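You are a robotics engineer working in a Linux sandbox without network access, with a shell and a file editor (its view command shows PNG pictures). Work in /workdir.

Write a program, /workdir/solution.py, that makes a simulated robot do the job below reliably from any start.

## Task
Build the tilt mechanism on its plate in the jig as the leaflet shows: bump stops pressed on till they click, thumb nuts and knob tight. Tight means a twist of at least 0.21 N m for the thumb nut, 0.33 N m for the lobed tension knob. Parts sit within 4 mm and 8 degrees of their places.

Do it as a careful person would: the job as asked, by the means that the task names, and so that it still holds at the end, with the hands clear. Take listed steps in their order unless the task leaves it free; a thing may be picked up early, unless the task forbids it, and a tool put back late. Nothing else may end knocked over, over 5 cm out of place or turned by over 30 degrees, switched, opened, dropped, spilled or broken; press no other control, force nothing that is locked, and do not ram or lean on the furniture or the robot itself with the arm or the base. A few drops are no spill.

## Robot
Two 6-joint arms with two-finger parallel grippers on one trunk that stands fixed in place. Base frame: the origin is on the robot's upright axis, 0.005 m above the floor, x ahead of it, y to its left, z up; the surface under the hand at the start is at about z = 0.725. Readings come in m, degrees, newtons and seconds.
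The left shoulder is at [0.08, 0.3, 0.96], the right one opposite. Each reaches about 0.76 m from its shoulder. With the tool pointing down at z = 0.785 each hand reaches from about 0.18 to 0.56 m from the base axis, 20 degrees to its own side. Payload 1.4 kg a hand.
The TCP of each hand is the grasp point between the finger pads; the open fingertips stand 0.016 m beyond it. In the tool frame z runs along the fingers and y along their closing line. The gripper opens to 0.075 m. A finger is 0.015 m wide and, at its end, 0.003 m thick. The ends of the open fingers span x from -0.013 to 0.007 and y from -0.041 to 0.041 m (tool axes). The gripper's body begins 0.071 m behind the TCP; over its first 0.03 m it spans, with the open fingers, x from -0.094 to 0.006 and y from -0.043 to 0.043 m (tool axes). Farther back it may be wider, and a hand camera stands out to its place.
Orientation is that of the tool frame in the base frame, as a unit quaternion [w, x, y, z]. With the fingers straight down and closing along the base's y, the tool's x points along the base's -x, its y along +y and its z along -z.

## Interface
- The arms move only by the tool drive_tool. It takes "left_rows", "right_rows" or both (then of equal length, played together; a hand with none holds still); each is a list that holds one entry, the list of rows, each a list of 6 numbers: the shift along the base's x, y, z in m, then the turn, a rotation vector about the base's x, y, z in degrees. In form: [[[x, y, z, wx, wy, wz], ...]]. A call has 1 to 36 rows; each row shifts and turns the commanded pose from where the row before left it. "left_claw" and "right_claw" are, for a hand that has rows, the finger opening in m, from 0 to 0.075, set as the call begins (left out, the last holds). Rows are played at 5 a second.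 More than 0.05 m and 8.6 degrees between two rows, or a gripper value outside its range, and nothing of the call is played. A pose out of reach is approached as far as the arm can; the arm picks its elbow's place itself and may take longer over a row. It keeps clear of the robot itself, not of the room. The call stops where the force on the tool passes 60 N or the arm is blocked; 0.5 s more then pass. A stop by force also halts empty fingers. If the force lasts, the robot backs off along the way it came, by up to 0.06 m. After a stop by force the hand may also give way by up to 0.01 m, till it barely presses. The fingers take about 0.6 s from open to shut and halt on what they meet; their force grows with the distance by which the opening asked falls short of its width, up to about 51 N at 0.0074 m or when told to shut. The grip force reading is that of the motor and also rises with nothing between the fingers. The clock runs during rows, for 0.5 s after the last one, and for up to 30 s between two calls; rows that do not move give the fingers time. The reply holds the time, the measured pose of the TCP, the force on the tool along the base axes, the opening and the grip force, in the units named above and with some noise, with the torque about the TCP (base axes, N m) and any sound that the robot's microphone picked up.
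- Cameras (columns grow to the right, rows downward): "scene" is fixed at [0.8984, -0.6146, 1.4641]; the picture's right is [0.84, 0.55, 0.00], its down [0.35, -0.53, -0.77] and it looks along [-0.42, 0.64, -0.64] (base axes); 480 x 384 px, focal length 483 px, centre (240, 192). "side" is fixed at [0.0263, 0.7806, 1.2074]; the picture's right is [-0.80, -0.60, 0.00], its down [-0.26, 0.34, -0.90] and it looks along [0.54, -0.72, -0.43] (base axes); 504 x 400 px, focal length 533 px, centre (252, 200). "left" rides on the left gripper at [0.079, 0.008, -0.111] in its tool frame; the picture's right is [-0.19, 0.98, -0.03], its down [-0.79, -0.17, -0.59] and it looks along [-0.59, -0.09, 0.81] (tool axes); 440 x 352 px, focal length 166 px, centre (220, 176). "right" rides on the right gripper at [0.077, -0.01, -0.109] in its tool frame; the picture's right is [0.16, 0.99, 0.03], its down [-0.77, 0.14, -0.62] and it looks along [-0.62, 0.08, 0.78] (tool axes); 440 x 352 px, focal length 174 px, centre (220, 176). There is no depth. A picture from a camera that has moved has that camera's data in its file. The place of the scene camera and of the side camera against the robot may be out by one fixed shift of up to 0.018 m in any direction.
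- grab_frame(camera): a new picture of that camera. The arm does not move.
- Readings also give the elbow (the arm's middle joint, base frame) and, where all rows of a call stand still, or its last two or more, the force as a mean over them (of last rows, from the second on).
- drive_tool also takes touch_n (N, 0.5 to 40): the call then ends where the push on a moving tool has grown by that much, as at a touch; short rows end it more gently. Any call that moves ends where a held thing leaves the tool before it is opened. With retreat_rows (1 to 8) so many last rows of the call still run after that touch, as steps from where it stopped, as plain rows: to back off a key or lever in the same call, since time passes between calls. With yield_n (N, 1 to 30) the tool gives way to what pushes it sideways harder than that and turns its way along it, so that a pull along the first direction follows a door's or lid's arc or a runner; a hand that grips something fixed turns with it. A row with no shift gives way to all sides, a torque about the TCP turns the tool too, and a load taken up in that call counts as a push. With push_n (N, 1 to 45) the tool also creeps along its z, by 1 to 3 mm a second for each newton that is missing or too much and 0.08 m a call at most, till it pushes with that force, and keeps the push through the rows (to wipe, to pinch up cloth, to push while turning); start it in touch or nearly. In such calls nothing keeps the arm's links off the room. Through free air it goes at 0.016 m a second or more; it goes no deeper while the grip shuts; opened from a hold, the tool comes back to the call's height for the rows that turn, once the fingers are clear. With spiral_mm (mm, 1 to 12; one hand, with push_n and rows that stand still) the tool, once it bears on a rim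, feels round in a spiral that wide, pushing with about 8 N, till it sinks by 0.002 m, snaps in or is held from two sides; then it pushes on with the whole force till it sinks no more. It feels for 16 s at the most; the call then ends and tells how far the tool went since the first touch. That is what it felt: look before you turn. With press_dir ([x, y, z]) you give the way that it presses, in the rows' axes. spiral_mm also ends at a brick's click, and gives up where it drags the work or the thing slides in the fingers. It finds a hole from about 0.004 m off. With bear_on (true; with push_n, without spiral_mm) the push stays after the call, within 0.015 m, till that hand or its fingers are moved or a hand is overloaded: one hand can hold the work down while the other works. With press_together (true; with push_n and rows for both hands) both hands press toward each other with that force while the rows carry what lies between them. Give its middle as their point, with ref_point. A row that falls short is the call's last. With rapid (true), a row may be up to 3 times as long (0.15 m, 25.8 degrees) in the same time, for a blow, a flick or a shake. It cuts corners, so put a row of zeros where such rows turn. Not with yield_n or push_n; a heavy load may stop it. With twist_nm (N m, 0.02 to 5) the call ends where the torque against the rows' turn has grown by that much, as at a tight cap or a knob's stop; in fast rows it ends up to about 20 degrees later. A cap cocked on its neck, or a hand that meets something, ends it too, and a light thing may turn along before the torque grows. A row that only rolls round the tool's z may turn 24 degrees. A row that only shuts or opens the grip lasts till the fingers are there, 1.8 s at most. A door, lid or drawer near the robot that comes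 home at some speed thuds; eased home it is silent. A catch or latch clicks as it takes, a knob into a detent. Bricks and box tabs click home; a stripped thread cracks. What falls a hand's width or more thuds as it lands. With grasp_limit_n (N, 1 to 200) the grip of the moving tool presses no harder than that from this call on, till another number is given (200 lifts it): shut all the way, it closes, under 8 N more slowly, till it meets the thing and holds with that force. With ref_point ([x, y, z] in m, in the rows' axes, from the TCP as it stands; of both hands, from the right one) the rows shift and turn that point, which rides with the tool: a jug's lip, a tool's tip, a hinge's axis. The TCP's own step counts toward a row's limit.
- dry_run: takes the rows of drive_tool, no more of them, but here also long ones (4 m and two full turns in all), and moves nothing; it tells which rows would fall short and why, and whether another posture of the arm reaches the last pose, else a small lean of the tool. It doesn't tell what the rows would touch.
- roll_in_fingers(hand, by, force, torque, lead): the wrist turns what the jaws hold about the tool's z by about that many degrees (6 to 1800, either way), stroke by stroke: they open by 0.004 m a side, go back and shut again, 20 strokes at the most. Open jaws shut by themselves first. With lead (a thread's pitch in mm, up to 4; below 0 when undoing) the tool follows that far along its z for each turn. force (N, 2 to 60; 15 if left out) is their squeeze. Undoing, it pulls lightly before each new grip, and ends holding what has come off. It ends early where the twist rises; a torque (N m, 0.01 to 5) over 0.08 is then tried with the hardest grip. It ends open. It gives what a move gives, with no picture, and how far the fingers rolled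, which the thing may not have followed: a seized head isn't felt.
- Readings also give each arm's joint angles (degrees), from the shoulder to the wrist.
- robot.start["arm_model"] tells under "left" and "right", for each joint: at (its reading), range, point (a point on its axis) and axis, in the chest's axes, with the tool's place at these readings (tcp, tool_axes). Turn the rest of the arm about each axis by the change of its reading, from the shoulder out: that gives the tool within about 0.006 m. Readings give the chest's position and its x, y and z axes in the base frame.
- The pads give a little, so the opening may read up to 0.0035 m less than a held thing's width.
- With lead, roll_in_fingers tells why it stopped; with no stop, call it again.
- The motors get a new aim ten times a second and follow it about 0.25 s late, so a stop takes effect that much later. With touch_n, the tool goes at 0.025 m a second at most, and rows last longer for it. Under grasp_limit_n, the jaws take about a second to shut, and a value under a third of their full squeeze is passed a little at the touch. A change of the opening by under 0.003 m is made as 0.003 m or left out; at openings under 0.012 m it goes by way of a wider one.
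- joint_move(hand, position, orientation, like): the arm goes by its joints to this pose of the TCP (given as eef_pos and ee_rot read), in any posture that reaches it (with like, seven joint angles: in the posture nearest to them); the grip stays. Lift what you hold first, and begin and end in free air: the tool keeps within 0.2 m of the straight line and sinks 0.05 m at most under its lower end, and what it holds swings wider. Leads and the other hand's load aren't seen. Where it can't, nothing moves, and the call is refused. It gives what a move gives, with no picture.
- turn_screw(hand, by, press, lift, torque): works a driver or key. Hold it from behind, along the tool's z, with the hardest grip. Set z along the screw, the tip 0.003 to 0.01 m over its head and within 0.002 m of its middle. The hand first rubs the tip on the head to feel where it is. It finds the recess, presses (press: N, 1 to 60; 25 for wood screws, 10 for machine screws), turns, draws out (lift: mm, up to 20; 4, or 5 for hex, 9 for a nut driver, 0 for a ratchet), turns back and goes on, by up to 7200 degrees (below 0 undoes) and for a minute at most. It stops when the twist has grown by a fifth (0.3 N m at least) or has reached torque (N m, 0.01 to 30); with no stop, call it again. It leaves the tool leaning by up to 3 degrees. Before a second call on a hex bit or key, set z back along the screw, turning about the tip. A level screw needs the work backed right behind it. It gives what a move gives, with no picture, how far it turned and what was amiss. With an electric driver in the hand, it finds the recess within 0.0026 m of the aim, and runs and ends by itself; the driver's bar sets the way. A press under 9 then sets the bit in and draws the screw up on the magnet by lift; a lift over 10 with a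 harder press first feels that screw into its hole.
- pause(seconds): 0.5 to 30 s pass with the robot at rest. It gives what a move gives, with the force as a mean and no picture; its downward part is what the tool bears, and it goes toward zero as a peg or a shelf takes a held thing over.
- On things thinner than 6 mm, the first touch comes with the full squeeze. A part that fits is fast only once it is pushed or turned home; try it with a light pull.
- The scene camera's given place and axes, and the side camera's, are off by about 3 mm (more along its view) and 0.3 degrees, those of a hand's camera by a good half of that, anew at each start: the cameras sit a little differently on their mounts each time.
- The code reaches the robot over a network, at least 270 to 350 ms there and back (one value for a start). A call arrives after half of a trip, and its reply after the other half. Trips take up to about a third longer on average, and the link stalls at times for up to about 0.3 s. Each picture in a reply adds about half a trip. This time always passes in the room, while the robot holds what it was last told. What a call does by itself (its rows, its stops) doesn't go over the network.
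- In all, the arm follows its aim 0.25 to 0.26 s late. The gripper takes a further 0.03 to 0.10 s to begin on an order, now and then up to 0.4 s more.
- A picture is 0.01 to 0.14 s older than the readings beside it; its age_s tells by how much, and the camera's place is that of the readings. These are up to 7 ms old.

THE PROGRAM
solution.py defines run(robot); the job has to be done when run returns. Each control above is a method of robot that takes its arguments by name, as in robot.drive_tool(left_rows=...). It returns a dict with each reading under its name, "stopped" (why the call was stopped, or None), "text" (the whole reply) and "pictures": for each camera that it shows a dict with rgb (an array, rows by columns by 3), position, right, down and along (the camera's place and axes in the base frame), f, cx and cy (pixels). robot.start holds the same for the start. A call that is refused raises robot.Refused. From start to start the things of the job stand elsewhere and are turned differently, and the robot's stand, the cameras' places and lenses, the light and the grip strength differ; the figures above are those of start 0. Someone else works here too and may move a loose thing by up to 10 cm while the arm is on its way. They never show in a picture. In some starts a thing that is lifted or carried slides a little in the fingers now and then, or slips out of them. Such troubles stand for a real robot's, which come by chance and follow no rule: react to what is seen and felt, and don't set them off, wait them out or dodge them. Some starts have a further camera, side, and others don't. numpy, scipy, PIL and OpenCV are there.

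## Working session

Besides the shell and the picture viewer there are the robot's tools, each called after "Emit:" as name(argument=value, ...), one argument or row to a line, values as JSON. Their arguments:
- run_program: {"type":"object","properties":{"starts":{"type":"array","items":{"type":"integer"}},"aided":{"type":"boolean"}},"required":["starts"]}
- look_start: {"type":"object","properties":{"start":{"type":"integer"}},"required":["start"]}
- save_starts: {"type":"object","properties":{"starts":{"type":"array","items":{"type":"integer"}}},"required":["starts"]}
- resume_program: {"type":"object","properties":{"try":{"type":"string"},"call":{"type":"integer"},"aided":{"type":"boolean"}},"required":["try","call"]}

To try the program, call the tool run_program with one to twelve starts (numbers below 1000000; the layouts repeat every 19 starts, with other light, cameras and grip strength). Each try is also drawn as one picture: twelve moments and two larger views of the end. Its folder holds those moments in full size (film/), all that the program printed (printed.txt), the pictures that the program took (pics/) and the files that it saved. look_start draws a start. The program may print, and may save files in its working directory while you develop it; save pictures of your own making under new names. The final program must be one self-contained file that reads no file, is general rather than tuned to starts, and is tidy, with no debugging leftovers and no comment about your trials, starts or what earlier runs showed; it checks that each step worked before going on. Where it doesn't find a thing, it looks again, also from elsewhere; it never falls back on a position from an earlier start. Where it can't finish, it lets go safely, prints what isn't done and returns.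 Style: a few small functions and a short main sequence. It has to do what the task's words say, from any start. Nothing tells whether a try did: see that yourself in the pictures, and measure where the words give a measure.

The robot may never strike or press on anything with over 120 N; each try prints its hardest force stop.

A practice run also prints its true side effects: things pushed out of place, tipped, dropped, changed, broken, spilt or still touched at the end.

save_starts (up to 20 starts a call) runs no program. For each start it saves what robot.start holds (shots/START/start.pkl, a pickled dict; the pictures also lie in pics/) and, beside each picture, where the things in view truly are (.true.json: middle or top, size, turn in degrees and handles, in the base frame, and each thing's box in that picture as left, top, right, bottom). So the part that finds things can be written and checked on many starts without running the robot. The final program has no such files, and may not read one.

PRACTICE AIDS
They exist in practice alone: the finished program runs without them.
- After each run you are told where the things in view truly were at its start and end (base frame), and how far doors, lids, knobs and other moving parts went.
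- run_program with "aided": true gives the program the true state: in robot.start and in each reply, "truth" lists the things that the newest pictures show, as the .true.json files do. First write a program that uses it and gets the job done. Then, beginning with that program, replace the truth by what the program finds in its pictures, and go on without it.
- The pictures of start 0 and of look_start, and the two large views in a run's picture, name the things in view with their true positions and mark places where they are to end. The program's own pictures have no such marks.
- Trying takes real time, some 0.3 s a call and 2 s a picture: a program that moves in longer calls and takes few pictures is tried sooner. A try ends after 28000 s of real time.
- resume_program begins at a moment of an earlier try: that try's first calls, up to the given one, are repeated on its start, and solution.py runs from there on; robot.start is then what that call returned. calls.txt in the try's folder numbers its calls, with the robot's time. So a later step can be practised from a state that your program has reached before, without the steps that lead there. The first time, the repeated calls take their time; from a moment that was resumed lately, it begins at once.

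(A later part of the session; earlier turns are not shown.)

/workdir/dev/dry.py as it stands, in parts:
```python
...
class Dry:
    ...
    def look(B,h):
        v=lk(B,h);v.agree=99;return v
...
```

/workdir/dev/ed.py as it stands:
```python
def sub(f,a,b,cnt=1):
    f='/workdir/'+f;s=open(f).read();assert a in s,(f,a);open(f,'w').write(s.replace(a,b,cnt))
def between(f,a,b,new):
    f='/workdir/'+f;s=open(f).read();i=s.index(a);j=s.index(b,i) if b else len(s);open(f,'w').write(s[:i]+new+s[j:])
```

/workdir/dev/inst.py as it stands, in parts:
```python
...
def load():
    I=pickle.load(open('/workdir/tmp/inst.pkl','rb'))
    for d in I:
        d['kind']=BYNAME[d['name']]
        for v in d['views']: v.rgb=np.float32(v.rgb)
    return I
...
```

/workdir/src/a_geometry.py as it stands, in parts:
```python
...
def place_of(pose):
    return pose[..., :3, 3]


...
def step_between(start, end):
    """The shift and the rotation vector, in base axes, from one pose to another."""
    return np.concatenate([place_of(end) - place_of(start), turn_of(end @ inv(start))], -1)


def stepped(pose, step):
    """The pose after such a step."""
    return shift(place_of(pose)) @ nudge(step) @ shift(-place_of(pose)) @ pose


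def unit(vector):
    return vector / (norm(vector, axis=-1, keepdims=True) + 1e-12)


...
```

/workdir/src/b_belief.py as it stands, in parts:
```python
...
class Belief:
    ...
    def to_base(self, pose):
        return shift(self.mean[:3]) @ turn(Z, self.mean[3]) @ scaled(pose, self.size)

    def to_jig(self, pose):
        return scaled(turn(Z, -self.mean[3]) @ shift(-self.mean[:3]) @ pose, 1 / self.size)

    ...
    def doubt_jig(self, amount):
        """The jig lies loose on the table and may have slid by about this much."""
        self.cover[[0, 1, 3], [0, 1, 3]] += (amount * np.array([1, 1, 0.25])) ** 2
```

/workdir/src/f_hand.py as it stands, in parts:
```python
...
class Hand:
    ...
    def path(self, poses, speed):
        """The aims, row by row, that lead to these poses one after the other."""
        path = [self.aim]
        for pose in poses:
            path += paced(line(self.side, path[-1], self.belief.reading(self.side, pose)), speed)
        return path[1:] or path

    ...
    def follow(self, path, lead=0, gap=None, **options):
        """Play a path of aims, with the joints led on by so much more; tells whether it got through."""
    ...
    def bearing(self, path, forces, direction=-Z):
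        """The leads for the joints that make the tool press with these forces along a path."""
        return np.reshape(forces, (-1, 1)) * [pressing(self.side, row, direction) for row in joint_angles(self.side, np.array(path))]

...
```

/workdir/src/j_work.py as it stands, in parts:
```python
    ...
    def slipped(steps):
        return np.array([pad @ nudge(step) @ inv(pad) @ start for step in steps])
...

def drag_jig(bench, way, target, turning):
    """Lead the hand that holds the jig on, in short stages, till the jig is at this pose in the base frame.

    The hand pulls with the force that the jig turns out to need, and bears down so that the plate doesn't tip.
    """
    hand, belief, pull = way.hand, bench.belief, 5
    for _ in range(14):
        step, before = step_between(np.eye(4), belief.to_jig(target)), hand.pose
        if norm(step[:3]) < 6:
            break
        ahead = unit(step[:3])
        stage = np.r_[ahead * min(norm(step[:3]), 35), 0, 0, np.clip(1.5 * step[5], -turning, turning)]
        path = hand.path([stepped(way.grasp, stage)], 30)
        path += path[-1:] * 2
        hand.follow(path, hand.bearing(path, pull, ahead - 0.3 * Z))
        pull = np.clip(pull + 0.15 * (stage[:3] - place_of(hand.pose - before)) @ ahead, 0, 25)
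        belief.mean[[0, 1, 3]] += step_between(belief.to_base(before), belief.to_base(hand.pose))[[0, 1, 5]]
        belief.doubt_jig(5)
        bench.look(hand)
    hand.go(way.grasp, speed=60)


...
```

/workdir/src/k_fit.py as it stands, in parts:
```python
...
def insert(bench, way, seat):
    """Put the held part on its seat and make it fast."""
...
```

Emit:
run_program(
  starts=[31,53,23,32,21,19,27,29,50,36],
)

```text
start 31: the program ran to its end; ended at 285 s after 171 calls; force stops 0; side effects: none; picture: runs/020_start31/film.png
truly, at the start (base frame, m): saddle bush middle [0.481, 0.204, 0.748], turned 101.0 degrees; saddle bush middle [0.396, 0.12, 0.736], turned -146.0 degrees; pivot pin middle [0.462, 0.317, 0.755], turned -84.0 degrees; small spring middle [0.402, 0.213, 0.744], turned -131.0 degrees; height lever rod middle [0.518, 0.377, 0.755], turned -84.0 degrees; spacer sleeve middle [0.621, 0.313, 0.751], turned -128.0 degrees; spacer sleeve middle [0.672, 0.341, 0.74], turned -3.0 degrees; spacer sleeve middle [0.618, 0.152, 0.751], turned 89.0 degrees; spacer sleeve middle [0.615, 0.243, 0.751], turned 60.0 degrees; mechanism cover middle [0.566, -0.211, 0.762], turned -89.0 degrees; tension spring middle [0.665, 0.153, 0.756], turned 0.0 degrees; thrust disc middle [0.635, -0.158, 0.747], turned -84.0 degrees; bump stop middle [0.482, 0.274, 0.745], turned 124.0 degrees; bump stop middle [0.428, 0.192, 0.745], turned 68.0 degrees; thumb nut middle [0.402, -0.017, 0.732], turned 4.0 degrees; thumb nut middle [0.393, 0.05, 0.732], turned 53.0 degrees
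truly, at the end (base frame, m): saddle bush middle [0.421, 0.186, 0.748], turned 118.0 degrees; saddle bush middle [0.215, 0.08, 0.736], turned -171.0 degrees; pivot pin middle [0.369, 0.288, 0.755], turned -67.0 degrees; small spring middle [0.342, 0.171, 0.744], turned -114.0 degrees; height lever rod middle [0.403, 0.361, 0.755], turned -67.0 degrees; spacer sleeve middle [0.523, 0.331, 0.751], turned -111.0 degrees; spacer sleeve middle [0.672, 0.341, 0.74], turned -3.0 degrees; spacer sleeve middle [0.567, 0.176, 0.751], turned 106.0 degrees; spacer sleeve middle [0.538, 0.263, 0.751], turned 77.0 degrees; mechanism cover middle [0.63, -0.185, 0.762], turned -71.0 degrees; tension spring middle [0.612, 0.191, 0.756], turned 17.0 degrees; thrust disc middle [0.675, -0.116, 0.747], turned -66.0 degrees; bump stop middle [0.428, 0.258, 0.745], turned -173.0 degrees; bump stop middle [0.381, 0.156, 0.745], turned -22.0 degrees; thumb nut middle [0.237, -0.059, 0.732], turned -14.0 degrees; thumb nut middle [0.227, 0.011, 0.732], turned 31.0 degrees

start 53: the program ran to its end; ended at 226 s after 120 calls; force stops 0; side effects: none; picture: runs/020_start53/film.png
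truly, at the start (base frame, m): saddle bush middle [0.616, 0.308, 0.743], turned -88.0 degrees; saddle bush middle [0.406, 0.189, 0.743], turned -101.0 degrees; pivot pin middle [0.455, 0.31, 0.75], turned 95.0 degrees; small spring middle [0.646, 0.339, 0.739], turned 148.0 degrees; height lever rod middle [0.515, 0.371, 0.75], turned -85.0 degrees; spacer sleeve middle [0.428, 0.267, 0.747], turned 47.0 degrees; spacer sleeve middle [0.562, 0.324, 0.747], turned 54.0 degrees; spacer sleeve middle [0.629, 0.207, 0.747], turned 16.0 degrees; spacer sleeve middle [0.64, 0.256, 0.747], turned -102.0 degrees; mechanism cover middle [0.539, -0.2, 0.758], turned -78.0 degrees; tension spring middle [0.647, -0.024, 0.751], turned -94.0 degrees; thrust disc middle [0.627, -0.186, 0.742], turned -85.0 degrees; bump stop middle [0.488, 0.211, 0.74], turned 134.0 degrees; bump stop middle [0.4, 0.152, 0.74], turned -64.0 degrees; thumb nut middle [0.439, -0.208, 0.738], turned 119.0 degrees; thumb nut middle [0.698, -0.263, 0.738], turned 165.0 degrees
truly, at the end (base frame, m): saddle bush middle [0.6, 0.308, 0.743], turned -89.0 degrees; saddle bush middle [0.389, 0.191, 0.743], turned -101.0 degrees; pivot pin middle [0.438, 0.312, 0.75], turned 95.0 degrees; small spring middle [0.63, 0.339, 0.739], turned 147.0 degrees; height lever rod middle [0.499, 0.373, 0.75], turned -85.0 degrees; spacer sleeve middle [0.411, 0.27, 0.747], turned 46.0 degrees; spacer sleeve middle [0.547, 0.325, 0.747], turned 54.0 degrees; spacer sleeve middle [0.612, 0.207, 0.747], turned 15.0 degrees; spacer sleeve middle [0.623, 0.256, 0.747], turned -103.0 degrees; mechanism cover middle [0.517, -0.199, 0.758], turned -79.0 degrees; tension spring middle [0.627, -0.024, 0.751], turned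 -95.0 degrees; thrust disc middle [0.605, -0.186, 0.742], turned -85.0 degrees; bump stop middle [0.468, 0.21, 0.74], turned -141.0 degrees; bump stop middle [0.379, 0.153, 0.74], turned -153.0 degrees; thumb nut middle [0.417, -0.206, 0.738], turned 119.0 degrees; thumb nut middle [0.676, -0.263, 0.738], turned 164.0 degrees

start 23: the program ran to its end; ended at 207 s after 105 calls; force stops 0; side effects: none; picture: runs/020_start23/film.png
truly, at the start (base frame, m): saddle bush middle [0.427, 0.203, 0.752], turned 29.0 degrees; saddle bush middle [0.403, 0.155, 0.752], turned -93.0 degrees; pivot pin middle [0.47, 0.3, 0.76], turned -90.0 degrees; small spring middle [0.407, 0.086, 0.749], turned 146.0 degrees; height lever rod middle [0.536, 0.356, 0.76], turned -90.0 degrees; spacer sleeve middle [0.377, 0.238, 0.745], turned 29.0 degrees; spacer sleeve middle [0.531, 0.188, 0.756], turned -46.0 degrees; spacer sleeve middle [0.66, 0.184, 0.756], turned 113.0 degrees; spacer sleeve middle [0.621, -0.054, 0.756], turned 167.0 degrees; mechanism cover middle [0.494, -0.239, 0.768], turned 96.0 degrees; tension spring middle [0.646, 0.08, 0.761], turned -90.0 degrees; thrust disc middle [0.598, -0.219, 0.751], turned -90.0 degrees; bump stop middle [0.442, 0.152, 0.749], turned -159.0 degrees; bump stop middle [0.628, 0.268, 0.749], turned 101.0 degrees; thumb nut middle [0.399, -0.161, 0.748], turned 67.0 degrees; thumb nut middle [0.381, -0.027, 0.739], turned -135.0 degrees
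truly, at the end (base frame, m): saddle bush middle [0.475, 0.223, 0.752], turned 8.0 degrees; saddle bush middle [0.436, 0.187, 0.752], turned -114.0 degrees; pivot pin middle [0.551, 0.297, 0.76], turned -111.0 degrees; small spring middle [0.415, 0.121, 0.749], turned 125.0 degrees; height lever rod middle [0.632, 0.327, 0.76], turned -111.0 degrees; spacer sleeve middle [0.316, 0.248, 0.745], turned 8.0 degrees; spacer sleeve middle [0.567, 0.171, 0.756], turned -67.0 degrees; spacer sleeve middle [0.686, 0.121, 0.756], turned 92.0 degrees; spacer sleeve middle [0.564, -0.087, 0.756], turned 146.0 degrees; mechanism cover middle [0.379, -0.213, 0.768], turned 75.0 degrees; tension spring middle [0.635, 0.03, 0.761], turned -111.0 degrees; thrust disc middle [0.484, -0.232, 0.751], turned -111.0 degrees; bump stop middle [0.47, 0.174, 0.749], turned 105.0 degrees; bump stop middle [0.682, 0.212, 0.749], turned 158.0 degrees; thumb nut middle [0.318, -0.106, 0.748], turned 46.0 degrees; thumb nut middle [0.249, -0.007, 0.739], turned -148.0 degrees

start 32: the program ran to its end; ended at 237 s after 122 calls; force stops 0; side effects: none; picture: runs/020_start32/film.png
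truly, at the start (base frame, m): saddle bush middle [0.484, 0.063, 0.749], turned -3.0 degrees; saddle bush middle [0.435, 0.019, 0.749], turned 89.0 degrees; pivot pin middle [0.493, 0.195, 0.756], turned -89.0 degrees; height lever rod middle [0.557, 0.252, 0.756], turned -89.0 degrees; spacer sleeve middle [0.499, 0.092, 0.753], turned -164.0 degrees; spacer sleeve middle [0.425, -0.026, 0.753], turned 52.0 degrees; spacer sleeve middle [0.704, -0.069, 0.753], turned 116.0 degrees; spacer sleeve middle [0.727, -0.131, 0.733], turned -77.0 degrees; mechanism cover middle [0.553, -0.32, 0.764], turned 98.0 degrees; tension spring middle [0.624, 0.12, 0.757], turned -122.0 degrees; thrust disc middle [0.629, -0.313, 0.748], turned -112.0 degrees; bump stop middle [0.424, 0.092, 0.746], turned -162.0 degrees; bump stop middle [0.556, 0.077, 0.746], turned -146.0 degrees; thumb nut middle [0.632, -0.404, 0.744], turned -94.0 degrees; thumb nut middle [0.449, -0.293, 0.744], turned -124.0 degrees; thumb nut middle [0.475, -0.55, 0.733], turned -156.0 degrees
truly, at the end (base frame, m): saddle bush middle [0.46, 0.07, 0.749], turned -4.0 degrees; saddle bush middle [0.41, 0.027, 0.749], turned 88.0 degrees; pivot pin middle [0.472, 0.202, 0.756], turned -90.0 degrees; small spring middle [0.621, 0.178, 0.745], turned 30.0 degrees; height lever rod middle [0.537, 0.258, 0.756], turned -90.0 degrees; spacer sleeve middle [0.476, 0.099, 0.753], turned -165.0 degrees; spacer sleeve middle [0.4, -0.018, 0.753], turned 51.0 degrees; spacer sleeve middle [0.677, -0.067, 0.753], turned 115.0 degrees; spacer sleeve middle [0.727, -0.131, 0.733], turned -77.0 degrees; mechanism cover middle [0.521, -0.314, 0.764], turned 96.0 degrees; tension spring middle [0.602, 0.124, 0.757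], turned -123.0 degrees; thrust disc middle [0.597, -0.31, 0.748], turned -113.0 degrees; bump stop middle [0.397, 0.1, 0.746], turned -167.0 degrees; bump stop middle [0.529, 0.08, 0.746], turned -148.0 degrees; thumb nut middle [0.599, -0.4, 0.744], turned -95.0 degrees; thumb nut middle [0.418, -0.285, 0.744], turned -125.0 degrees

start 21: the program ran to its end; ended at 237 s after 136 calls; force stops 0; side effects: none; picture: runs/020_start21/film.png
truly, at the start (base frame, m): saddle bush middle [0.415, -0.102, 0.761], turned -108.0 degrees; saddle bush middle [0.594, 0.381, 0.761], turned 106.0 degrees; pivot pin middle [0.441, 0.36, 0.769], turned 95.0 degrees; small spring middle [0.492, 0.25, 0.758], turned -90.0 degrees; height lever rod middle [0.503, 0.424, 0.769], turned -85.0 degrees; spacer sleeve middle [0.642, 0.345, 0.765], turned 101.0 degrees; spacer sleeve middle [0.436, 0.218, 0.765], turned -143.0 degrees; spacer sleeve middle [0.621, 0.255, 0.765], turned 67.0 degrees; spacer sleeve middle [0.639, 0.065, 0.765], turned -145.0 degrees; mechanism cover middle [0.527, -0.216, 0.777], turned 89.0 degrees; tension spring middle [0.645, 0.002, 0.77], turned -180.0 degrees; thrust disc middle [0.617, -0.153, 0.76], turned -85.0 degrees; bump stop middle [0.398, 0.038, 0.758], turned 106.0 degrees; bump stop middle [0.441, 0.271, 0.758], turned 28.0 degrees; thumb nut middle [0.625, -0.244, 0.757], turned -23.0 degrees; thumb nut middle [0.396, -0.154, 0.745], turned 55.0 degrees
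truly, at the end (base frame, m): saddle bush middle [0.479, -0.121, 0.761], turned -85.0 degrees; saddle bush middle [0.454, 0.393, 0.761], turned 129.0 degrees; pivot pin middle [0.322, 0.315, 0.769], turned 118.0 degrees; small spring middle [0.411, 0.233, 0.758], turned -67.0 degrees; height lever rod middle [0.353, 0.397, 0.769], turned -62.0 degrees; spacer sleeve middle [0.513, 0.379, 0.765], turned 124.0 degrees; spacer sleeve middle [0.373, 0.182, 0.765], turned -120.0 degrees; spacer sleeve middle [0.529, 0.289, 0.765], turned 90.0 degrees; spacer sleeve middle [0.619, 0.121, 0.765], turned -122.0 degrees; mechanism cover middle [0.627, -0.181, 0.777], turned 112.0 degrees; tension spring middle [0.649, 0.065, 0.77], turned -157.0 degrees; thrust disc middle [0.684, -0.088, 0.76], turned -62.0 degrees; bump stop middle [0.405, 0.001, 0.758], turned -172.0 degrees; bump stop middle [0.354, 0.236, 0.758], turned 131.0 degrees; thumb nut middle [0.728, -0.169, 0.757], turned 0.0 degrees; thumb nut middle [0.294, -0.193, 0.745], turned 41.0 degrees

start 19: the program ran to its end; ended at 237 s after 124 calls; force stops 0; side effects: none; picture: runs/020_start19/film.png
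truly, at the start (base frame, m): saddle bush middle [0.402, 0.288, 0.736], turned 88.0 degrees; saddle bush middle [0.613, 0.298, 0.748], turned 118.0 degrees; pivot pin middle [0.484, 0.367, 0.756], turned -86.0 degrees; small spring middle [0.414, 0.116, 0.733], turned 56.0 degrees; height lever rod middle [0.547, 0.428, 0.756], turned -86.0 degrees; spacer sleeve middle [0.539, 0.275, 0.752], turned 7.0 degrees; spacer sleeve middle [0.512, 0.227, 0.752], turned 34.0 degrees; spacer sleeve middle [0.614, 0.24, 0.752], turned 105.0 degrees; spacer sleeve middle [0.662, 0.148, 0.752], turned 53.0 degrees; mechanism cover middle [0.562, -0.205, 0.764], turned 79.0 degrees; tension spring middle [0.713, -0.093, 0.757], turned 16.0 degrees; thrust disc middle [0.65, -0.146, 0.747], turned -86.0 degrees; bump stop middle [0.483, 0.219, 0.745], turned -165.0 degrees; bump stop middle [0.431, 0.075, 0.745], turned -120.0 degrees; thumb nut middle [0.428, -0.154, 0.732], turned -58.0 degrees; thumb nut middle [0.444, -0.073, 0.744], turned 139.0 degrees
truly, at the end (base frame, m): saddle bush middle [0.195, 0.22, 0.736], turned 106.0 degrees; saddle bush middle [0.514, 0.304, 0.748], turned 139.0 degrees; pivot pin middle [0.368, 0.321, 0.756], turned -65.0 degrees; small spring middle [0.241, 0.065, 0.733], turned 39.0 degrees; height lever rod middle [0.404, 0.401, 0.756], turned -64.0 degrees; spacer sleeve middle [0.453, 0.255, 0.752], turned 29.0 degrees; spacer sleeve middle [0.445, 0.201, 0.752], turned 55.0 degrees; spacer sleeve middle [0.535, 0.25, 0.752], turned 127.0 degrees; spacer sleeve middle [0.613, 0.182, 0.752], turned 74.0 degrees; mechanism cover middle [0.649, -0.183, 0.764], turned 101.0 degrees; tension spring middle [0.749, -0.023, 0.757], turned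 38.0 degrees; thrust disc middle [0.709, -0.096, 0.747], turned -64.0 degrees; bump stop middle [0.419, 0.18, 0.745], turned -129.0 degrees; bump stop middle [0.25, 0.017, 0.733], turned 106.0 degrees; thumb nut middle [0.312, -0.196, 0.732], turned -51.0 degrees; thumb nut middle [0.492, -0.103, 0.744], turned 161.0 degrees

start 27: the program ran to its end; ended at 216 s after 103 calls; force stops 0; side effects: none; picture: runs/020_start27/film.png
truly, at the start (base frame, m): saddle bush middle [0.686, 0.198, 0.759], turned 73.0 degrees; saddle bush middle [0.565, 0.167, 0.759], turned 55.0 degrees; pivot pin middle [0.494, 0.227, 0.766], turned 83.0 degrees; small spring middle [0.588, 0.195, 0.755], turned -179.0 degrees; height lever rod middle [0.565, 0.274, 0.766], turned -97.0 degrees; spacer sleeve middle [0.474, 0.083, 0.762], turned -154.0 degrees; spacer sleeve middle [0.609, 0.21, 0.762], turned 150.0 degrees; spacer sleeve middle [0.677, 0.106, 0.762], turned -20.0 degrees; spacer sleeve middle [0.651, 0.077, 0.762], turned -121.0 degrees; mechanism cover middle [0.469, -0.278, 0.774], turned 81.0 degrees; tension spring middle [0.62, -0.038, 0.767], turned -129.0 degrees; thrust disc middle [0.557, -0.289, 0.758], turned -97.0 degrees; bump stop middle [0.374, -0.004, 0.744], turned -60.0 degrees; bump stop middle [0.711, 0.151, 0.744], turned 33.0 degrees; thumb nut middle [0.379, -0.188, 0.754], turned -173.0 degrees; thumb nut middle [0.383, -0.1, 0.754], turned -122.0 degrees
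truly, at the end (base frame, m): saddle bush middle [0.625, 0.225, 0.759], turned 81.0 degrees; saddle bush middle [0.509, 0.177, 0.759], turned 64.0 degrees; pivot pin middle [0.431, 0.226, 0.766], turned 91.0 degrees; small spring middle [0.528, 0.207, 0.755], turned -170.0 degrees; height lever rod middle [0.494, 0.283, 0.766], turned -89.0 degrees; spacer sleeve middle [0.432, 0.08, 0.762], turned -145.0 degrees; spacer sleeve middle [0.547, 0.226, 0.762], turned 159.0 degrees; spacer sleeve middle [0.629, 0.133, 0.762], turned -12.0 degrees; spacer sleeve middle [0.608, 0.101, 0.762], turned -113.0 degrees; mechanism cover middle [0.479, -0.277, 0.774], turned 90.0 degrees; tension spring middle [0.593, -0.018, 0.767], turned -121.0 degrees; thrust disc middle [0.567, -0.275, 0.758], turned -89.0 degrees; bump stop middle [0.245, -0.069, 0.744], turned 23.0 degrees; bump stop middle [0.711, 0.151, 0.744], turned 33.0 degrees; thumb nut middle [0.377, -0.201, 0.754], turned -165.0 degrees; thumb nut middle [0.368, -0.113, 0.754], turned -114.0 degrees

start 29: the program ran to its end; ended at 223 s after 110 calls; force stops 0; side effects: none; picture: runs/020_start29/film.png
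truly, at the start (base frame, m): saddle bush middle [0.564, 0.186, 0.753], turned 153.0 degrees; saddle bush middle [0.415, -0.003, 0.742], turned -169.0 degrees; pivot pin middle [0.49, 0.309, 0.76], turned -85.0 degrees; small spring middle [0.636, 0.332, 0.749], turned 135.0 degrees; height lever rod middle [0.547, 0.369, 0.76], turned -85.0 degrees; spacer sleeve middle [0.497, 0.263, 0.756], turned 77.0 degrees; spacer sleeve middle [0.624, 0.273, 0.756], turned 4.0 degrees; spacer sleeve middle [0.665, 0.231, 0.756], turned 78.0 degrees; spacer sleeve middle [0.668, -0.012, 0.756], turned 53.0 degrees; mechanism cover middle [0.551, -0.207, 0.768], turned 101.0 degrees; tension spring middle [0.719, -0.097, 0.761], turned 24.0 degrees; thrust disc middle [0.656, -0.172, 0.752], turned -85.0 degrees; bump stop middle [0.442, 0.163, 0.75], turned -104.0 degrees; bump stop middle [0.466, 0.245, 0.75], turned 102.0 degrees; thumb nut middle [0.445, 0.077, 0.748], turned 76.0 degrees; thumb nut middle [0.444, -0.171, 0.737], turned 96.0 degrees
truly, at the end (base frame, m): saddle bush middle [0.529, 0.183, 0.753], turned 158.0 degrees; saddle bush middle [0.255, -0.013, 0.742], turned -177.0 degrees; pivot pin middle [0.444, 0.298, 0.76], turned -79.0 degrees; small spring middle [0.588, 0.335, 0.749], turned 140.0 degrees; height lever rod middle [0.496, 0.363, 0.76], turned -79.0 degrees; spacer sleeve middle [0.456, 0.254, 0.756], turned 82.0 degrees; spacer sleeve middle [0.581, 0.275, 0.756], turned 9.0 degrees; spacer sleeve middle [0.625, 0.237, 0.756], turned 83.0 degrees; spacer sleeve middle [0.65, -0.005, 0.756], turned 58.0 degrees; mechanism cover middle [0.552, -0.209, 0.768], turned 107.0 degrees; tension spring middle [0.709, -0.085, 0.761], turned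 29.0 degrees; thrust disc middle [0.653, -0.165, 0.752], turned -79.0 degrees; bump stop middle [0.407, 0.146, 0.75], turned -138.0 degrees; bump stop middle [0.422, 0.233, 0.75], turned 164.0 degrees; thumb nut middle [0.421, 0.063, 0.748], turned 82.0 degrees; thumb nut middle [0.264, -0.183, 0.737], turned 115.0 degrees

start 50: the program ran to its end; ended at 216 s after 112 calls; force stops 0; side effects: none; picture: runs/020_start50/film.png
truly, at the start (base frame, m): saddle bush middle [0.481, 0.204, 0.748], turned 101.0 degrees; saddle bush middle [0.396, 0.119, 0.736], turned -146.0 degrees; pivot pin middle [0.462, 0.317, 0.755], turned -84.0 degrees; small spring middle [0.402, 0.213, 0.744], turned -131.0 degrees; height lever rod middle [0.518, 0.377, 0.755], turned -84.0 degrees; spacer sleeve middle [0.621, 0.312, 0.751], turned -128.0 degrees; spacer sleeve middle [0.672, 0.341, 0.74], turned -3.0 degrees; spacer sleeve middle [0.618, 0.151, 0.751], turned 89.0 degrees; spacer sleeve middle [0.615, 0.243, 0.751], turned 60.0 degrees; mechanism cover middle [0.566, -0.211, 0.762], turned -89.0 degrees; tension spring middle [0.665, 0.153, 0.756], turned 0.0 degrees; thrust disc middle [0.635, -0.159, 0.747], turned -84.0 degrees; bump stop middle [0.482, 0.274, 0.745], turned 150.0 degrees; bump stop middle [0.428, 0.191, 0.745], turned 88.0 degrees; thumb nut middle [0.402, -0.018, 0.732], turned 4.0 degrees; thumb nut middle [0.394, 0.049, 0.732], turned 53.0 degrees
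truly, at the end (base frame, m): saddle bush middle [0.404, 0.168, 0.748], turned 125.0 degrees; saddle bush middle [0.246, 0.085, 0.736], turned -162.0 degrees; pivot pin middle [0.341, 0.263, 0.755], turned -60.0 degrees; small spring middle [0.328, 0.144, 0.744], turned -107.0 degrees; height lever rod middle [0.368, 0.341, 0.755], turned -60.0 degrees; spacer sleeve middle [0.488, 0.323, 0.751], turned -104.0 degrees; spacer sleeve middle [0.672, 0.341, 0.74], turned -3.0 degrees; spacer sleeve middle [0.55, 0.175, 0.751], turned 113.0 degrees; spacer sleeve middle [0.511, 0.257, 0.751], turned 84.0 degrees; mechanism cover middle [0.65, -0.178, 0.762], turned -65.0 degrees; tension spring middle [0.593, 0.195, 0.756], turned 24.0 degrees; thrust disc middle [0.692, -0.102, 0.747], turned -60.0 degrees; bump stop middle [0.374, 0.23, 0.745], turned -159.0 degrees; bump stop middle [0.357, 0.135, 0.745], turned 169.0 degrees; thumb nut middle [0.289, -0.046, 0.732], turned -5.0 degrees; thumb nut middle [0.269, 0.017, 0.732], turned 40.0 degrees

start 36: the program ran to its end; ended at 210 s after 105 calls; force stops 0; side effects: none; picture: runs/020_start36/film.png
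truly, at the start (base frame, m): saddle bush middle [0.383, 0.07, 0.741], turned -154.0 degrees; saddle bush middle [0.428, 0.167, 0.753], turned -155.0 degrees; pivot pin middle [0.481, 0.198, 0.76], turned 87.0 degrees; small spring middle [0.645, 0.136, 0.749], turned 121.0 degrees; height lever rod middle [0.549, 0.25, 0.76], turned -93.0 degrees; spacer sleeve middle [0.668, 0.155, 0.757], turned -129.0 degrees; spacer sleeve middle [0.437, 0.081, 0.757], turned -40.0 degrees; spacer sleeve middle [0.615, -0.076, 0.757], turned 25.0 degrees; spacer sleeve middle [0.663, -0.068, 0.757], turned 179.0 degrees; mechanism cover middle [0.487, -0.357, 0.768], turned 126.0 degrees; tension spring middle [0.579, -0.275, 0.761], turned -48.0 degrees; thrust disc middle [0.58, -0.318, 0.752], turned -93.0 degrees; bump stop middle [0.561, 0.171, 0.75], turned -89.0 degrees; bump stop middle [0.672, 0.241, 0.75], turned 118.0 degrees; thumb nut middle [0.648, -0.358, 0.748], turned -17.0 degrees; thumb nut middle [0.369, -0.146, 0.737], turned 75.0 degrees
truly, at the end (base frame, m): saddle bush middle [0.281, 0.089, 0.741], turned -95.0 degrees; saddle bush middle [0.401, 0.169, 0.753], turned -154.0 degrees; pivot pin middle [0.454, 0.201, 0.76], turned 88.0 degrees; small spring middle [0.618, 0.141, 0.749], turned 122.0 degrees; height lever rod middle [0.521, 0.254, 0.76], turned -92.0 degrees; spacer sleeve middle [0.641, 0.16, 0.757], turned -128.0 degrees; spacer sleeve middle [0.411, 0.084, 0.757], turned -40.0 degrees; spacer sleeve middle [0.591, -0.072, 0.757], turned 25.0 degrees; spacer sleeve middle [0.638, -0.064, 0.757], turned 179.0 degrees; mechanism cover middle [0.466, -0.354, 0.768], turned 127.0 degrees; tension spring middle [0.557, -0.271, 0.761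], turned -47.0 degrees; thrust disc middle [0.558, -0.314, 0.752], turned -92.0 degrees; bump stop middle [0.514, 0.17, 0.75], turned -170.0 degrees; bump stop middle [0.641, 0.244, 0.75], turned -164.0 degrees; thumb nut middle [0.627, -0.354, 0.748], turned -17.0 degrees; thumb nut middle [0.259, -0.122, 0.737], turned 63.0 degrees
```

```bash
cd /workdir && cat > tmp/dj.py <<'E'
import sys;sys.path.insert(0,'/workdir/dev')
from data import *
for run in sorted(glob.glob('runs/'+sys.argv[1])):
    V=[];f=open(run+'/views.pkl','rb')
    while True:
        try: d=pickle.load(f);d.pop('pic');V.append(d)
        except EOFError: break
    o=[]
    for d in V:
        if 'slide_jig' in d['tag']: o.append(('\n   ' if d['tag'].endswith('slide_jig') and d['gap']<40 else '')+'%d,%d,%d(%d)'%(d['jig'][0],d['jig'][1],d['jig'][3],d['agree']))
    print(run[5:],[l.split('Way')[1].split(')')[0] for l in open(run+'/log.txt') if '> drag_jig' in l][0],' '.join(o))
E
python3 tmp/dj.py '020_*'
```

```text
020_start19 (left c1.8 w8 at[ -2. -30.  40.] lean20 hd-36 
   535,87,5(165) 527,77,4(155) 490,57,6(139) 451,35,11(140) 417,17,14(146) 390,4,15(144) 377,0,17(150) 384,6,17(150) 384,5,17(141) 395,-1,18(143) 392,-3,17(166) 
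   393,-2,17(159) 423,23,22(119) 425,26,23(159) 457,46,25(158) 485,63,27(160) 510,79,27(154) 511,80,27(161) 511,80,27(156) 511,81,27(159) 522,89,27(159) 520,84,26(169)
020_start21 (left c1.7 w8 at[ -2. -31.  40.] lean16 hd-36 
   506,86,7(183) 500,78,6(142) 472,57,6(150) 435,35,12(149) 403,14,16(146) 367,-5,20(147) 374,1,21(120) 376,0,21(135) 377,0,21(133) 413,-1,25(150) 404,-5,25(134) 407,-1,25(143) 404,-4,24(140) 406,0,25(145) 402,-4,24(124) 407,1,25(137) 386,-3,23(130) 399,2,24(113) 393,0,23(182) 
   393,0,23(194) 419,24,20(147) 450,50,25(155) 452,54,25(146) 481,77,27(150) 482,78,28(158) 482,78,28(153) 482,79,28(158) 497,94,30(157) 488,83,29(85) 493,88,30(184)
020_start23 (right c1.8 w8 at[ -2. -34.  40.] lean20 hd36 
   506,10,0(193) 483,9,-1(158) 455,9,-4(159) 427,6,-7(172) 396,3,-11(169) 374,1,-13(176) 382,0,-14(166) 397,0,-16(180) 395,1,-15(168) 
   394,1,-15(189) 412,0,-14(173) 449,3,-18(186) 476,9,-20(188) 483,11,-21(184) 481,12,-20(175)
020_start27 (right c1.5 w8 at[ -0. -32.  40.] lean-4 hd-228 
   500,-46,-5(176) 466,-36,-2(137) 433,-25,0(134) 401,-13,-2(138) 369,0,-1(132) 401,-2,-3(141) 399,-2,-3(158) 
   398,-2,-3(199) 429,-17,-1(197) 460,-34,0(186) 480,-47,2(182) 478,-45,2(202)
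020_start29 (left c2.1 w8 at[ -3. -30.  39.] lean28 hd-36 
   551,31,4(177) 521,24,1(165) 490,16,0(172) 455,10,2(169) 427,3,0(173) 393,-1,2(165) 372,-1,1(164) 400,2,1(160) 399,1,1(190) 
   398,1,1(200) 429,12,5(188) 462,19,8(184) 495,24,6(184) 527,32,9(182) 531,30,9(190) 530,29,9(194)
020_start31 (left c2.0 w8 at[ -3. -30.  39.] lean24 hd-36 
   531,34,4(170) 525,31,4(126) 522,30,3(96) 476,13,8(129) 448,9,9(133) 429,6,9(157) 395,5,12(144) 380,0,11(145) 379,2,11(136) 380,0,11(140) 379,4,11(126) 379,-1,11(134) 378,6,11(118) 346,-17,6(141) 390,12,6(146) 387,3,5(156) 389,6,5(154) 388,4,5(158) 390,5,6(155) 389,5,6(154) 390,5,6(154) 390,4,6(150) 390,5,6(147) 390,4,6(147) 390,5,6(145) 425,-23,7(160) 409,-5,7(62) 406,-13,6(78) 410,-8,7(78) 412,-15,7(104) 
   408,-13,7(116) 410,-5,7(167) 411,-4,7(167) 470,23,17(122) 470,27,17(159) 471,27,17(154) 514,27,22(165) 509,48,22(123) 507,27,20(112) 512,43,22(164) 507,28,20(105) 511,43,22(164) 507,28,21(110) 511,42,22(161) 507,29,21(117) 507,37,21(149)
020_start32 (right c1.7 w8 at[ -2. -33.  40.] lean16 hd24 
   541,-91,0(177) 534,-83,1(148) 504,-59,0(145) 474,-43,-3(152) 446,-27,-7(146) 418,-9,-11(149) 397,3,-14(150) 399,2,-15(183) 
   400,0,-15(175) 425,-19,-11(140) 451,-37,-7(137) 481,-57,-3(146) 502,-74,-1(140) 517,-88,0(134) 517,-88,0(143) 518,-88,0(141) 518,-89,0(143) 516,-86,0(174)
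020_start36 (right c1.6 w8 at[ -2. -33.  40.] lean12 hd24 
   515,-73,-1(188) 491,-56,0(148) 469,-43,-1(160) 439,-26,-4(160) 406,-7,-2(164) 399,-1,-2(163) 401,-2,-2(181) 
   401,-3,-3(190) 426,-23,-1(139) 451,-44,0(144) 483,-65,-1(149) 495,-73,0(155) 493,-71,0(171)
020_start50 (left c2.0 w8 at[ -3. -30.  39.] lean24 hd-36 
   531,34,4(193) 509,25,2(168) 480,14,5(172) 450,6,8(172) 418,3,12(166) 394,1,15(172) 397,3,16(197) 
   397,4,16(200) 424,10,18(182) 454,16,21(181) 482,22,25(184) 508,27,28(185) 515,33,29(180) 513,31,28(201)
020_start53 (right c1.8 w8 at[ -2. -33.  40.] lean20 hd24 
   517,14,3(182) 513,16,3(171) 496,17,3(171) 459,14,0(157) 424,7,-3(158) 394,2,-7(171) 372,0,-10(167) 380,-4,-11(148) 381,-4,-11(147) 407,0,-7(127) 399,3,-6(148) 403,2,-7(194) 
   403,2,-7(188) 408,0,-7(150) 444,7,-2(159) 446,6,-2(157) 487,9,0(150) 488,9,0(151) 488,9,0(146) 510,17,3(154) 491,18,3(107) 502,10,2(159) 498,15,2(167)
```

```bash
cd /workdir && grep -v "found\|look" runs/020_start21/log.txt | cut -c1-140 | head -50; diff old/src_019/j_work.py src/j_work.py | sed -n '/drag_jig/,$p' | head -70
```

```text
   0     0 > survey 
  54    82 jig [505.83  86.87 753.09   7.14   1.  ]
  54    82 == checkpoint survey cpu 29 rss 290
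  54    82 > slide_jig  ([372.   0.   0.] [398.   0.   0.])
  55   110  r cross 8r [-298.4 -485.3  191. ] err [ 1.   0.   0.2 -0.1  0.4 -0.2] F [ 6. -3.  1.] gap 75.2  
  56   116  l glide 25r [ -1.4 -30.8  91. ] err [ 0.4 -0.1  1.3 -0.3 -0.  -0. ] F [ 1. -0.  1.] gap 31.8  
  58   120  l glide 12r [ -1.9 -29.8  39. ] err [-0.1  0.9 -0.7  0.3  0.2  0.1] F [-2.  1. -0.] gap 31.8  
  59   121  l go 4r [ -2.2 -30.3  39. ] err [-0.5  0.5 -1.   0.2  0.3  0.1] F [ 0. -0.  0.] gap 7.6  
  59   121  > drag_jig  Way(left c1.7 w8 at[ -2. -31.  40.] lean16 hd-36) [372.    0.  753.1] t0.0 6
  60   124   l drag_jig 10r [-10.2 -36.4  38.6] err [23.1  9.5 -1.  -1.  -2.5  2.3] F [11.  5.  1.] gap 7.6  
  62   126   l drag_jig 5r [-32.9 -47.4  38.3] err [ 0.6 -1.9 -1.3 -0.4 -0.6  1. ] F [7. 4. 3.] gap 7.6  
  64   130   l drag_jig 11r [-38.7 -47.1  38.7] err [-4.7 -2.7 -0.8 -0.1  0.9  0. ] F [9. 0. 2.] gap 7.3  
  66   133   l drag_jig 11r [-36.2 -43.2  38.7] err [-0.9 -2.3 -0.6 -0.5  0.  -0.8] F [ 9. -0.  2.] gap 7.3  
  68   137   l drag_jig 11r [-41.1 -39.3  38.6] err [-4.7 -3.4 -0.4 -0.3  0.1 -0.1] F [ 6. -1.  2.] gap 7.3  
  70   139   l drag_jig 3r [  7.3 -26.   39.2] err [ 3.3  0.5  0.2  0.2 -1.  -1.1] F [-6. -2.  3.] gap 7.3  
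  72   141   l go 1r [ -5.1 -32.3  39.8] err [-3.3 -1.6  0.1 -0.2 -0.1 -2.7] F [ 3. -4. -0.] gap 7.6  
  72   141  > drag_jig  Way(left c1.7 w8 at[ -2. -31.  40.] lean16 hd-36) [398.    0.  753.1] t0.0 6
  73   143   l drag_jig 8r [ -0.7 -32.5  39.1] err [-20.1   7.7  -0.    2.3   2.2  -1. ] F [-9.  3.  5.] gap 7.3  
  75   145   l drag_jig 3r [ -1.  -30.   38.6] err [-19.8   7.6  -0.7   2.5   2.5  -1. ] F [-12.   3.   5.] gap 7.3  
  77   147   l drag_jig 3r [ 34.8 -44.7  39.2] err [17.  -6.8 -0.2 -1.9 -2.4  1.6] F [-5.  3. -0.] gap 7.6  
  79   150   l drag_jig 3r [-13.2 -27.3  36.2] err [ 2.2 -5.3 -3.1 -1.  -0.5 -1.6] F [ 9. -7.  2.] gap 7.3  
  81   151   l drag_jig 3r [  1.9 -26.7  38.4] err [ 7.7 -3.6 -0.8 -0.9 -1.1 -0.5] F [ 5. -5.  3.] gap 7.3  
  83   153   l drag_jig 3r [ -7.7 -30.8  38.6] err [ 2.4 -5.6 -0.7 -1.3 -0.7 -1.3] F [ 8. -6.  4.] gap 7.3  
  85   155   l drag_jig 3r [  2.  -26.4  38.8] err [ 7.5 -2.6 -0.5 -0.8 -1.3 -0.3] F [ 6. -9.  4.] gap 7.3  
  87   157   l drag_jig 3r [ -8.4 -32.5  39. ] err [ 1.4 -5.6 -0.3 -1.1 -0.5 -1.3] F [10. -4.  3.] gap 7.3  
  89   159   l drag_jig 3r [  4.4 -25.3  38.3] err [ 8.5 -1.2 -1.  -0.4 -1.1 -0. ] F [ 3. -8.  3.] gap 7.3  
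  91   162   l drag_jig 3r [-24.9 -25.   39.2] err [-14.4   2.9  -0.1   1.2   1.6  -1.7] F [10. -6.  4.] gap 7.6  
  93   164   l drag_jig 3r [ 13.1 -30.9  41.2] err [ 2.6  1.5  1.9  0.2 -0.7  0.9] F [-9.  1.  6.] gap 7.3  
  95   166   l go 1r [ -8.1 -30.5  39.6] err [-6.3  0.2 -0.   0.2  0.4 -2.5] F [ 4. -5.  0.] gap 7.6  
  95   166  > let_go left 24
  96   167   l go 1r [ -9.1 -30.8  39.2] err [-1.1 -0.3  0.6 -0.1  0.  -0.2] F [-1.  1. -0.] gap 7.3  
  97   169   l go 3r [ -9.2 -30.1  38.3] err [-1.1  0.4 -0.3 -0.1 -0.1 -0.2] F [ 2. -1. -0.] gap 31.5  
  98   171   l land 9r [ -8.6 -29.8  64.5] err [-0.5  0.7 -0.1 -0.2  0.1 -0.1] F [ 6. -7. -0.] gap 31.5  
  99   173   l go 1r [ -9.6 -28.5  74.7] err [-1.5  2.  -4.9  0.4  0.3 -0.2] F [ 1.  1. -1.] gap 47.7  
 100   173 jig [393.63   0.12 753.32  23.88   1.  ]
 101   175 l cross 3r [ -3.4 -28.6 120.8] err [-1.5  2.1 -4.3  0.3  0.3 -0.2] F [ 0. -0. -1.] gap 47.7  
 102   177 l cross 7r [ 18.7 122.2 135. ] err [ 0.8 -1.3 -0.9  0.1 -0.1 -0.1] F [ 3. -2. -0.] gap 75.2  
 104   181 l cross 12r [ 63.1 445.1 189.4] err [ 1.8  0.  -1.4 -0.  -0.2 -0.4] F [ 3. -0. -1.] gap 75.2  
 105   184 r cross 11r [-81.1 -96.2 136.1] err [-1.6  0.1  0.6  0.1  0.1  0.2] F [ 1.  0. -0.] gap 75.2  
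 106   184 jig [394.07  -0.67 753.42  23.86   1.  ]
 106   184 > return_jig 
 106   184  > slide_jig  ((487.83 86.87 7.14))
 107   188   r cross 11r [-288.2 -344.1  189.2] err [-0.1 -0.6 -1.4 -0.  -0.   0. ] F [ 4. -2.  0.] gap 75.1  
 108   194   l glide 26r [ -1.7 -30.2  88.8] err [ 0.5  0.2 -0.7 -0.1  0.   0. ] F [ 6. -7. -1.] gap 32.4  
 110   198   l glide 12r [ -3.1 -29.5  39.4] err [-0.9  0.9 -0.2  0.   0.2 -0.1] F [-0.  2. -0.] gap 32.4  
 111   200   l go 4r [ -3.4 -30.   40.5] err [-1.3  0.6  0.3  0.1  0.2 -0.2] F [ 4. -4.  0.] gap 7.6  
 111   200   > drag_jig  Way(left c1.8 w8 at[ -2. -30.  40.] lean20 hd-36) [487.8  86.9 753.4] t0.0 6
 112   202    l drag_jig 11r [ 30.1 -16.3  40.3] err [-0.8  2.7  0.8  0.7  0.3 -1.3] F [-4. -2.  1.] gap 7.6  
 114   206    l drag_jig 11r [ 37.6 -15.1  39.9] err [ 7.4  2.2  0.5 -0.2 -0.4  1.4] F [-2. -1. -1.] gap 7.3  
 116   210    l drag_jig 12r [  1.2 -26.7  40.7] err [-29.7  -7.5   1.3   0.9   2.2  -3.9] F [-11.  -5.   2.] gap 7.6  
<         drag_jig(bench, way, target, 13 * len(covers))
---
>         drag_jig(bench, way, target, 13 if covers else 6)
```

```bash
cd /workdir && python3 - <<'E'
import sys;sys.path.insert(0,'dev')
from ed import *
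f='src/j_work.py'
between(f,'def drag_jig','        path = hand.path([stepped','''def drag_jig(bench, way, target):
    """Lead the hand that holds the jig on, in short stages, till the jig is at this pose in the base frame.

    The hand pulls with the force that the jig turns out to need, bears down so that the plate doesn't tip,
    and turns on by as much as its grip has slipped.
    """
    hand, belief, pull = way.hand, bench.belief, 5
    for _ in range(12):
        step, before = step_between(np.eye(4), belief.to_jig(target)), hand.pose
        if norm(step[:3]) < 7:
            break
        ahead, turning = unit(step[:3]), step_between(way.grasp, before)[5] + np.clip(1.5 * step[5], -13, 13)
        stage = np.r_[ahead * min(norm(step[:3]), 30), 0, 0, np.clip(turning, -35, 35)]
''')
sub(f,'drag_jig(bench, way, target, 13 if covers else 6)','drag_jig(bench, way, target)')
E
sed -n '/^def drag_jig/,/^def slide_jig/p' src/j_work.py
```

```text
def drag_jig(bench, way, target):
    """Lead the hand that holds the jig on, in short stages, till the jig is at this pose in the base frame.

    The hand pulls with the force that the jig turns out to need, bears down so that the plate doesn't tip,
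    and turns on by as much as its grip has slipped.
    """
    hand, belief, pull = way.hand, bench.belief, 5
    for _ in range(12):
        step, before = step_between(np.eye(4), belief.to_jig(target)), hand.pose
        if norm(step[:3]) < 7:
            break
        ahead, turning = unit(step[:3]), step_between(way.grasp, before)[5] + np.clip(1.5 * step[5], -13, 13)
        stage = np.r_[ahead * min(norm(step[:3]), 30), 0, 0, np.clip(turning, -35, 35)]
        path = hand.path([stepped(way.grasp, stage)], 30)
        path += path[-1:] * 2
        hand.follow(path, hand.bearing(path, pull, ahead - 0.3 * Z))
        pull = np.clip(pull + 0.15 * (stage[:3] - place_of(hand.pose - before)) @ ahead, 0, 25)
        belief.mean[[0, 1, 3]] += step_between(belief.to_base(before), belief.to_base(hand.pose))[[0, 1, 5]]
        belief.doubt_jig(5)
        bench.look(hand)
    hand.go(way.grasp, speed=60)


def slide_jig(bench, places):
```

```bash
cd /workdir && python3 - <<'E'
import sys;sys.path.insert(0,'dev')
from ed import *
f='src/j_work.py'
between(f,'def drag_jig','def slide_jig','''def drag_jig(bench, way, target, firm):
    """Lead the hand that holds the jig on, in short stages, till the jig is at this pose in the base frame.

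    The hand pulls with the force that the jig turns out to need, and bears down so that the plate doesn't tip.
    A grip that is not firm slips round, and so has to keep turning.
    """
    hand, belief, pull, most_turn = way.hand, bench.belief, 5, 13 if firm else 7
    for _ in range(12):
        step, before = step_between(np.eye(4), belief.to_jig(target)), hand.pose
        if norm(step[:3]) < 7:
            break
        ahead, turning = unit(step[:3]), step_between(way.grasp, before)[5] + np.clip(1.5 * step[5], -most_turn, most_turn)
        stage = np.r_[ahead * min(norm(step[:3]), 30), 0, 0, np.clip(turning, -35, 35)]
        path = hand.path([stepped(way.grasp, stage)], 30)
        path += path[-1:] * 2
        hand.follow(path, hand.bearing(path, pull, ahead - 0.3 * Z))
        pull = np.clip(pull + 0.15 * (stage[:3] - place_of(hand.pose - before)) @ ahead, 0, 25)
        belief.mean[:4] += step_between(belief.to_base(before), belief.to_base(hand.pose))[[0, 1, 2, 5]] * [1, 1, 0, firm]
        belief.doubt_jig(5)
        bench.look(hand)
    hand.go(hand.pose, speed=60)


''')
sub(f,'drag_jig(bench, way, target)\n    let','drag_jig(bench, way, target, firm=bool(covers))\n    let')
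E
python3 dev/dry.py 13 2>&1 | tail -3;  grep -n "FAILED\|Traceback\|Error" tmp/dry_start13/log.txt
```

```text
(no output)
```

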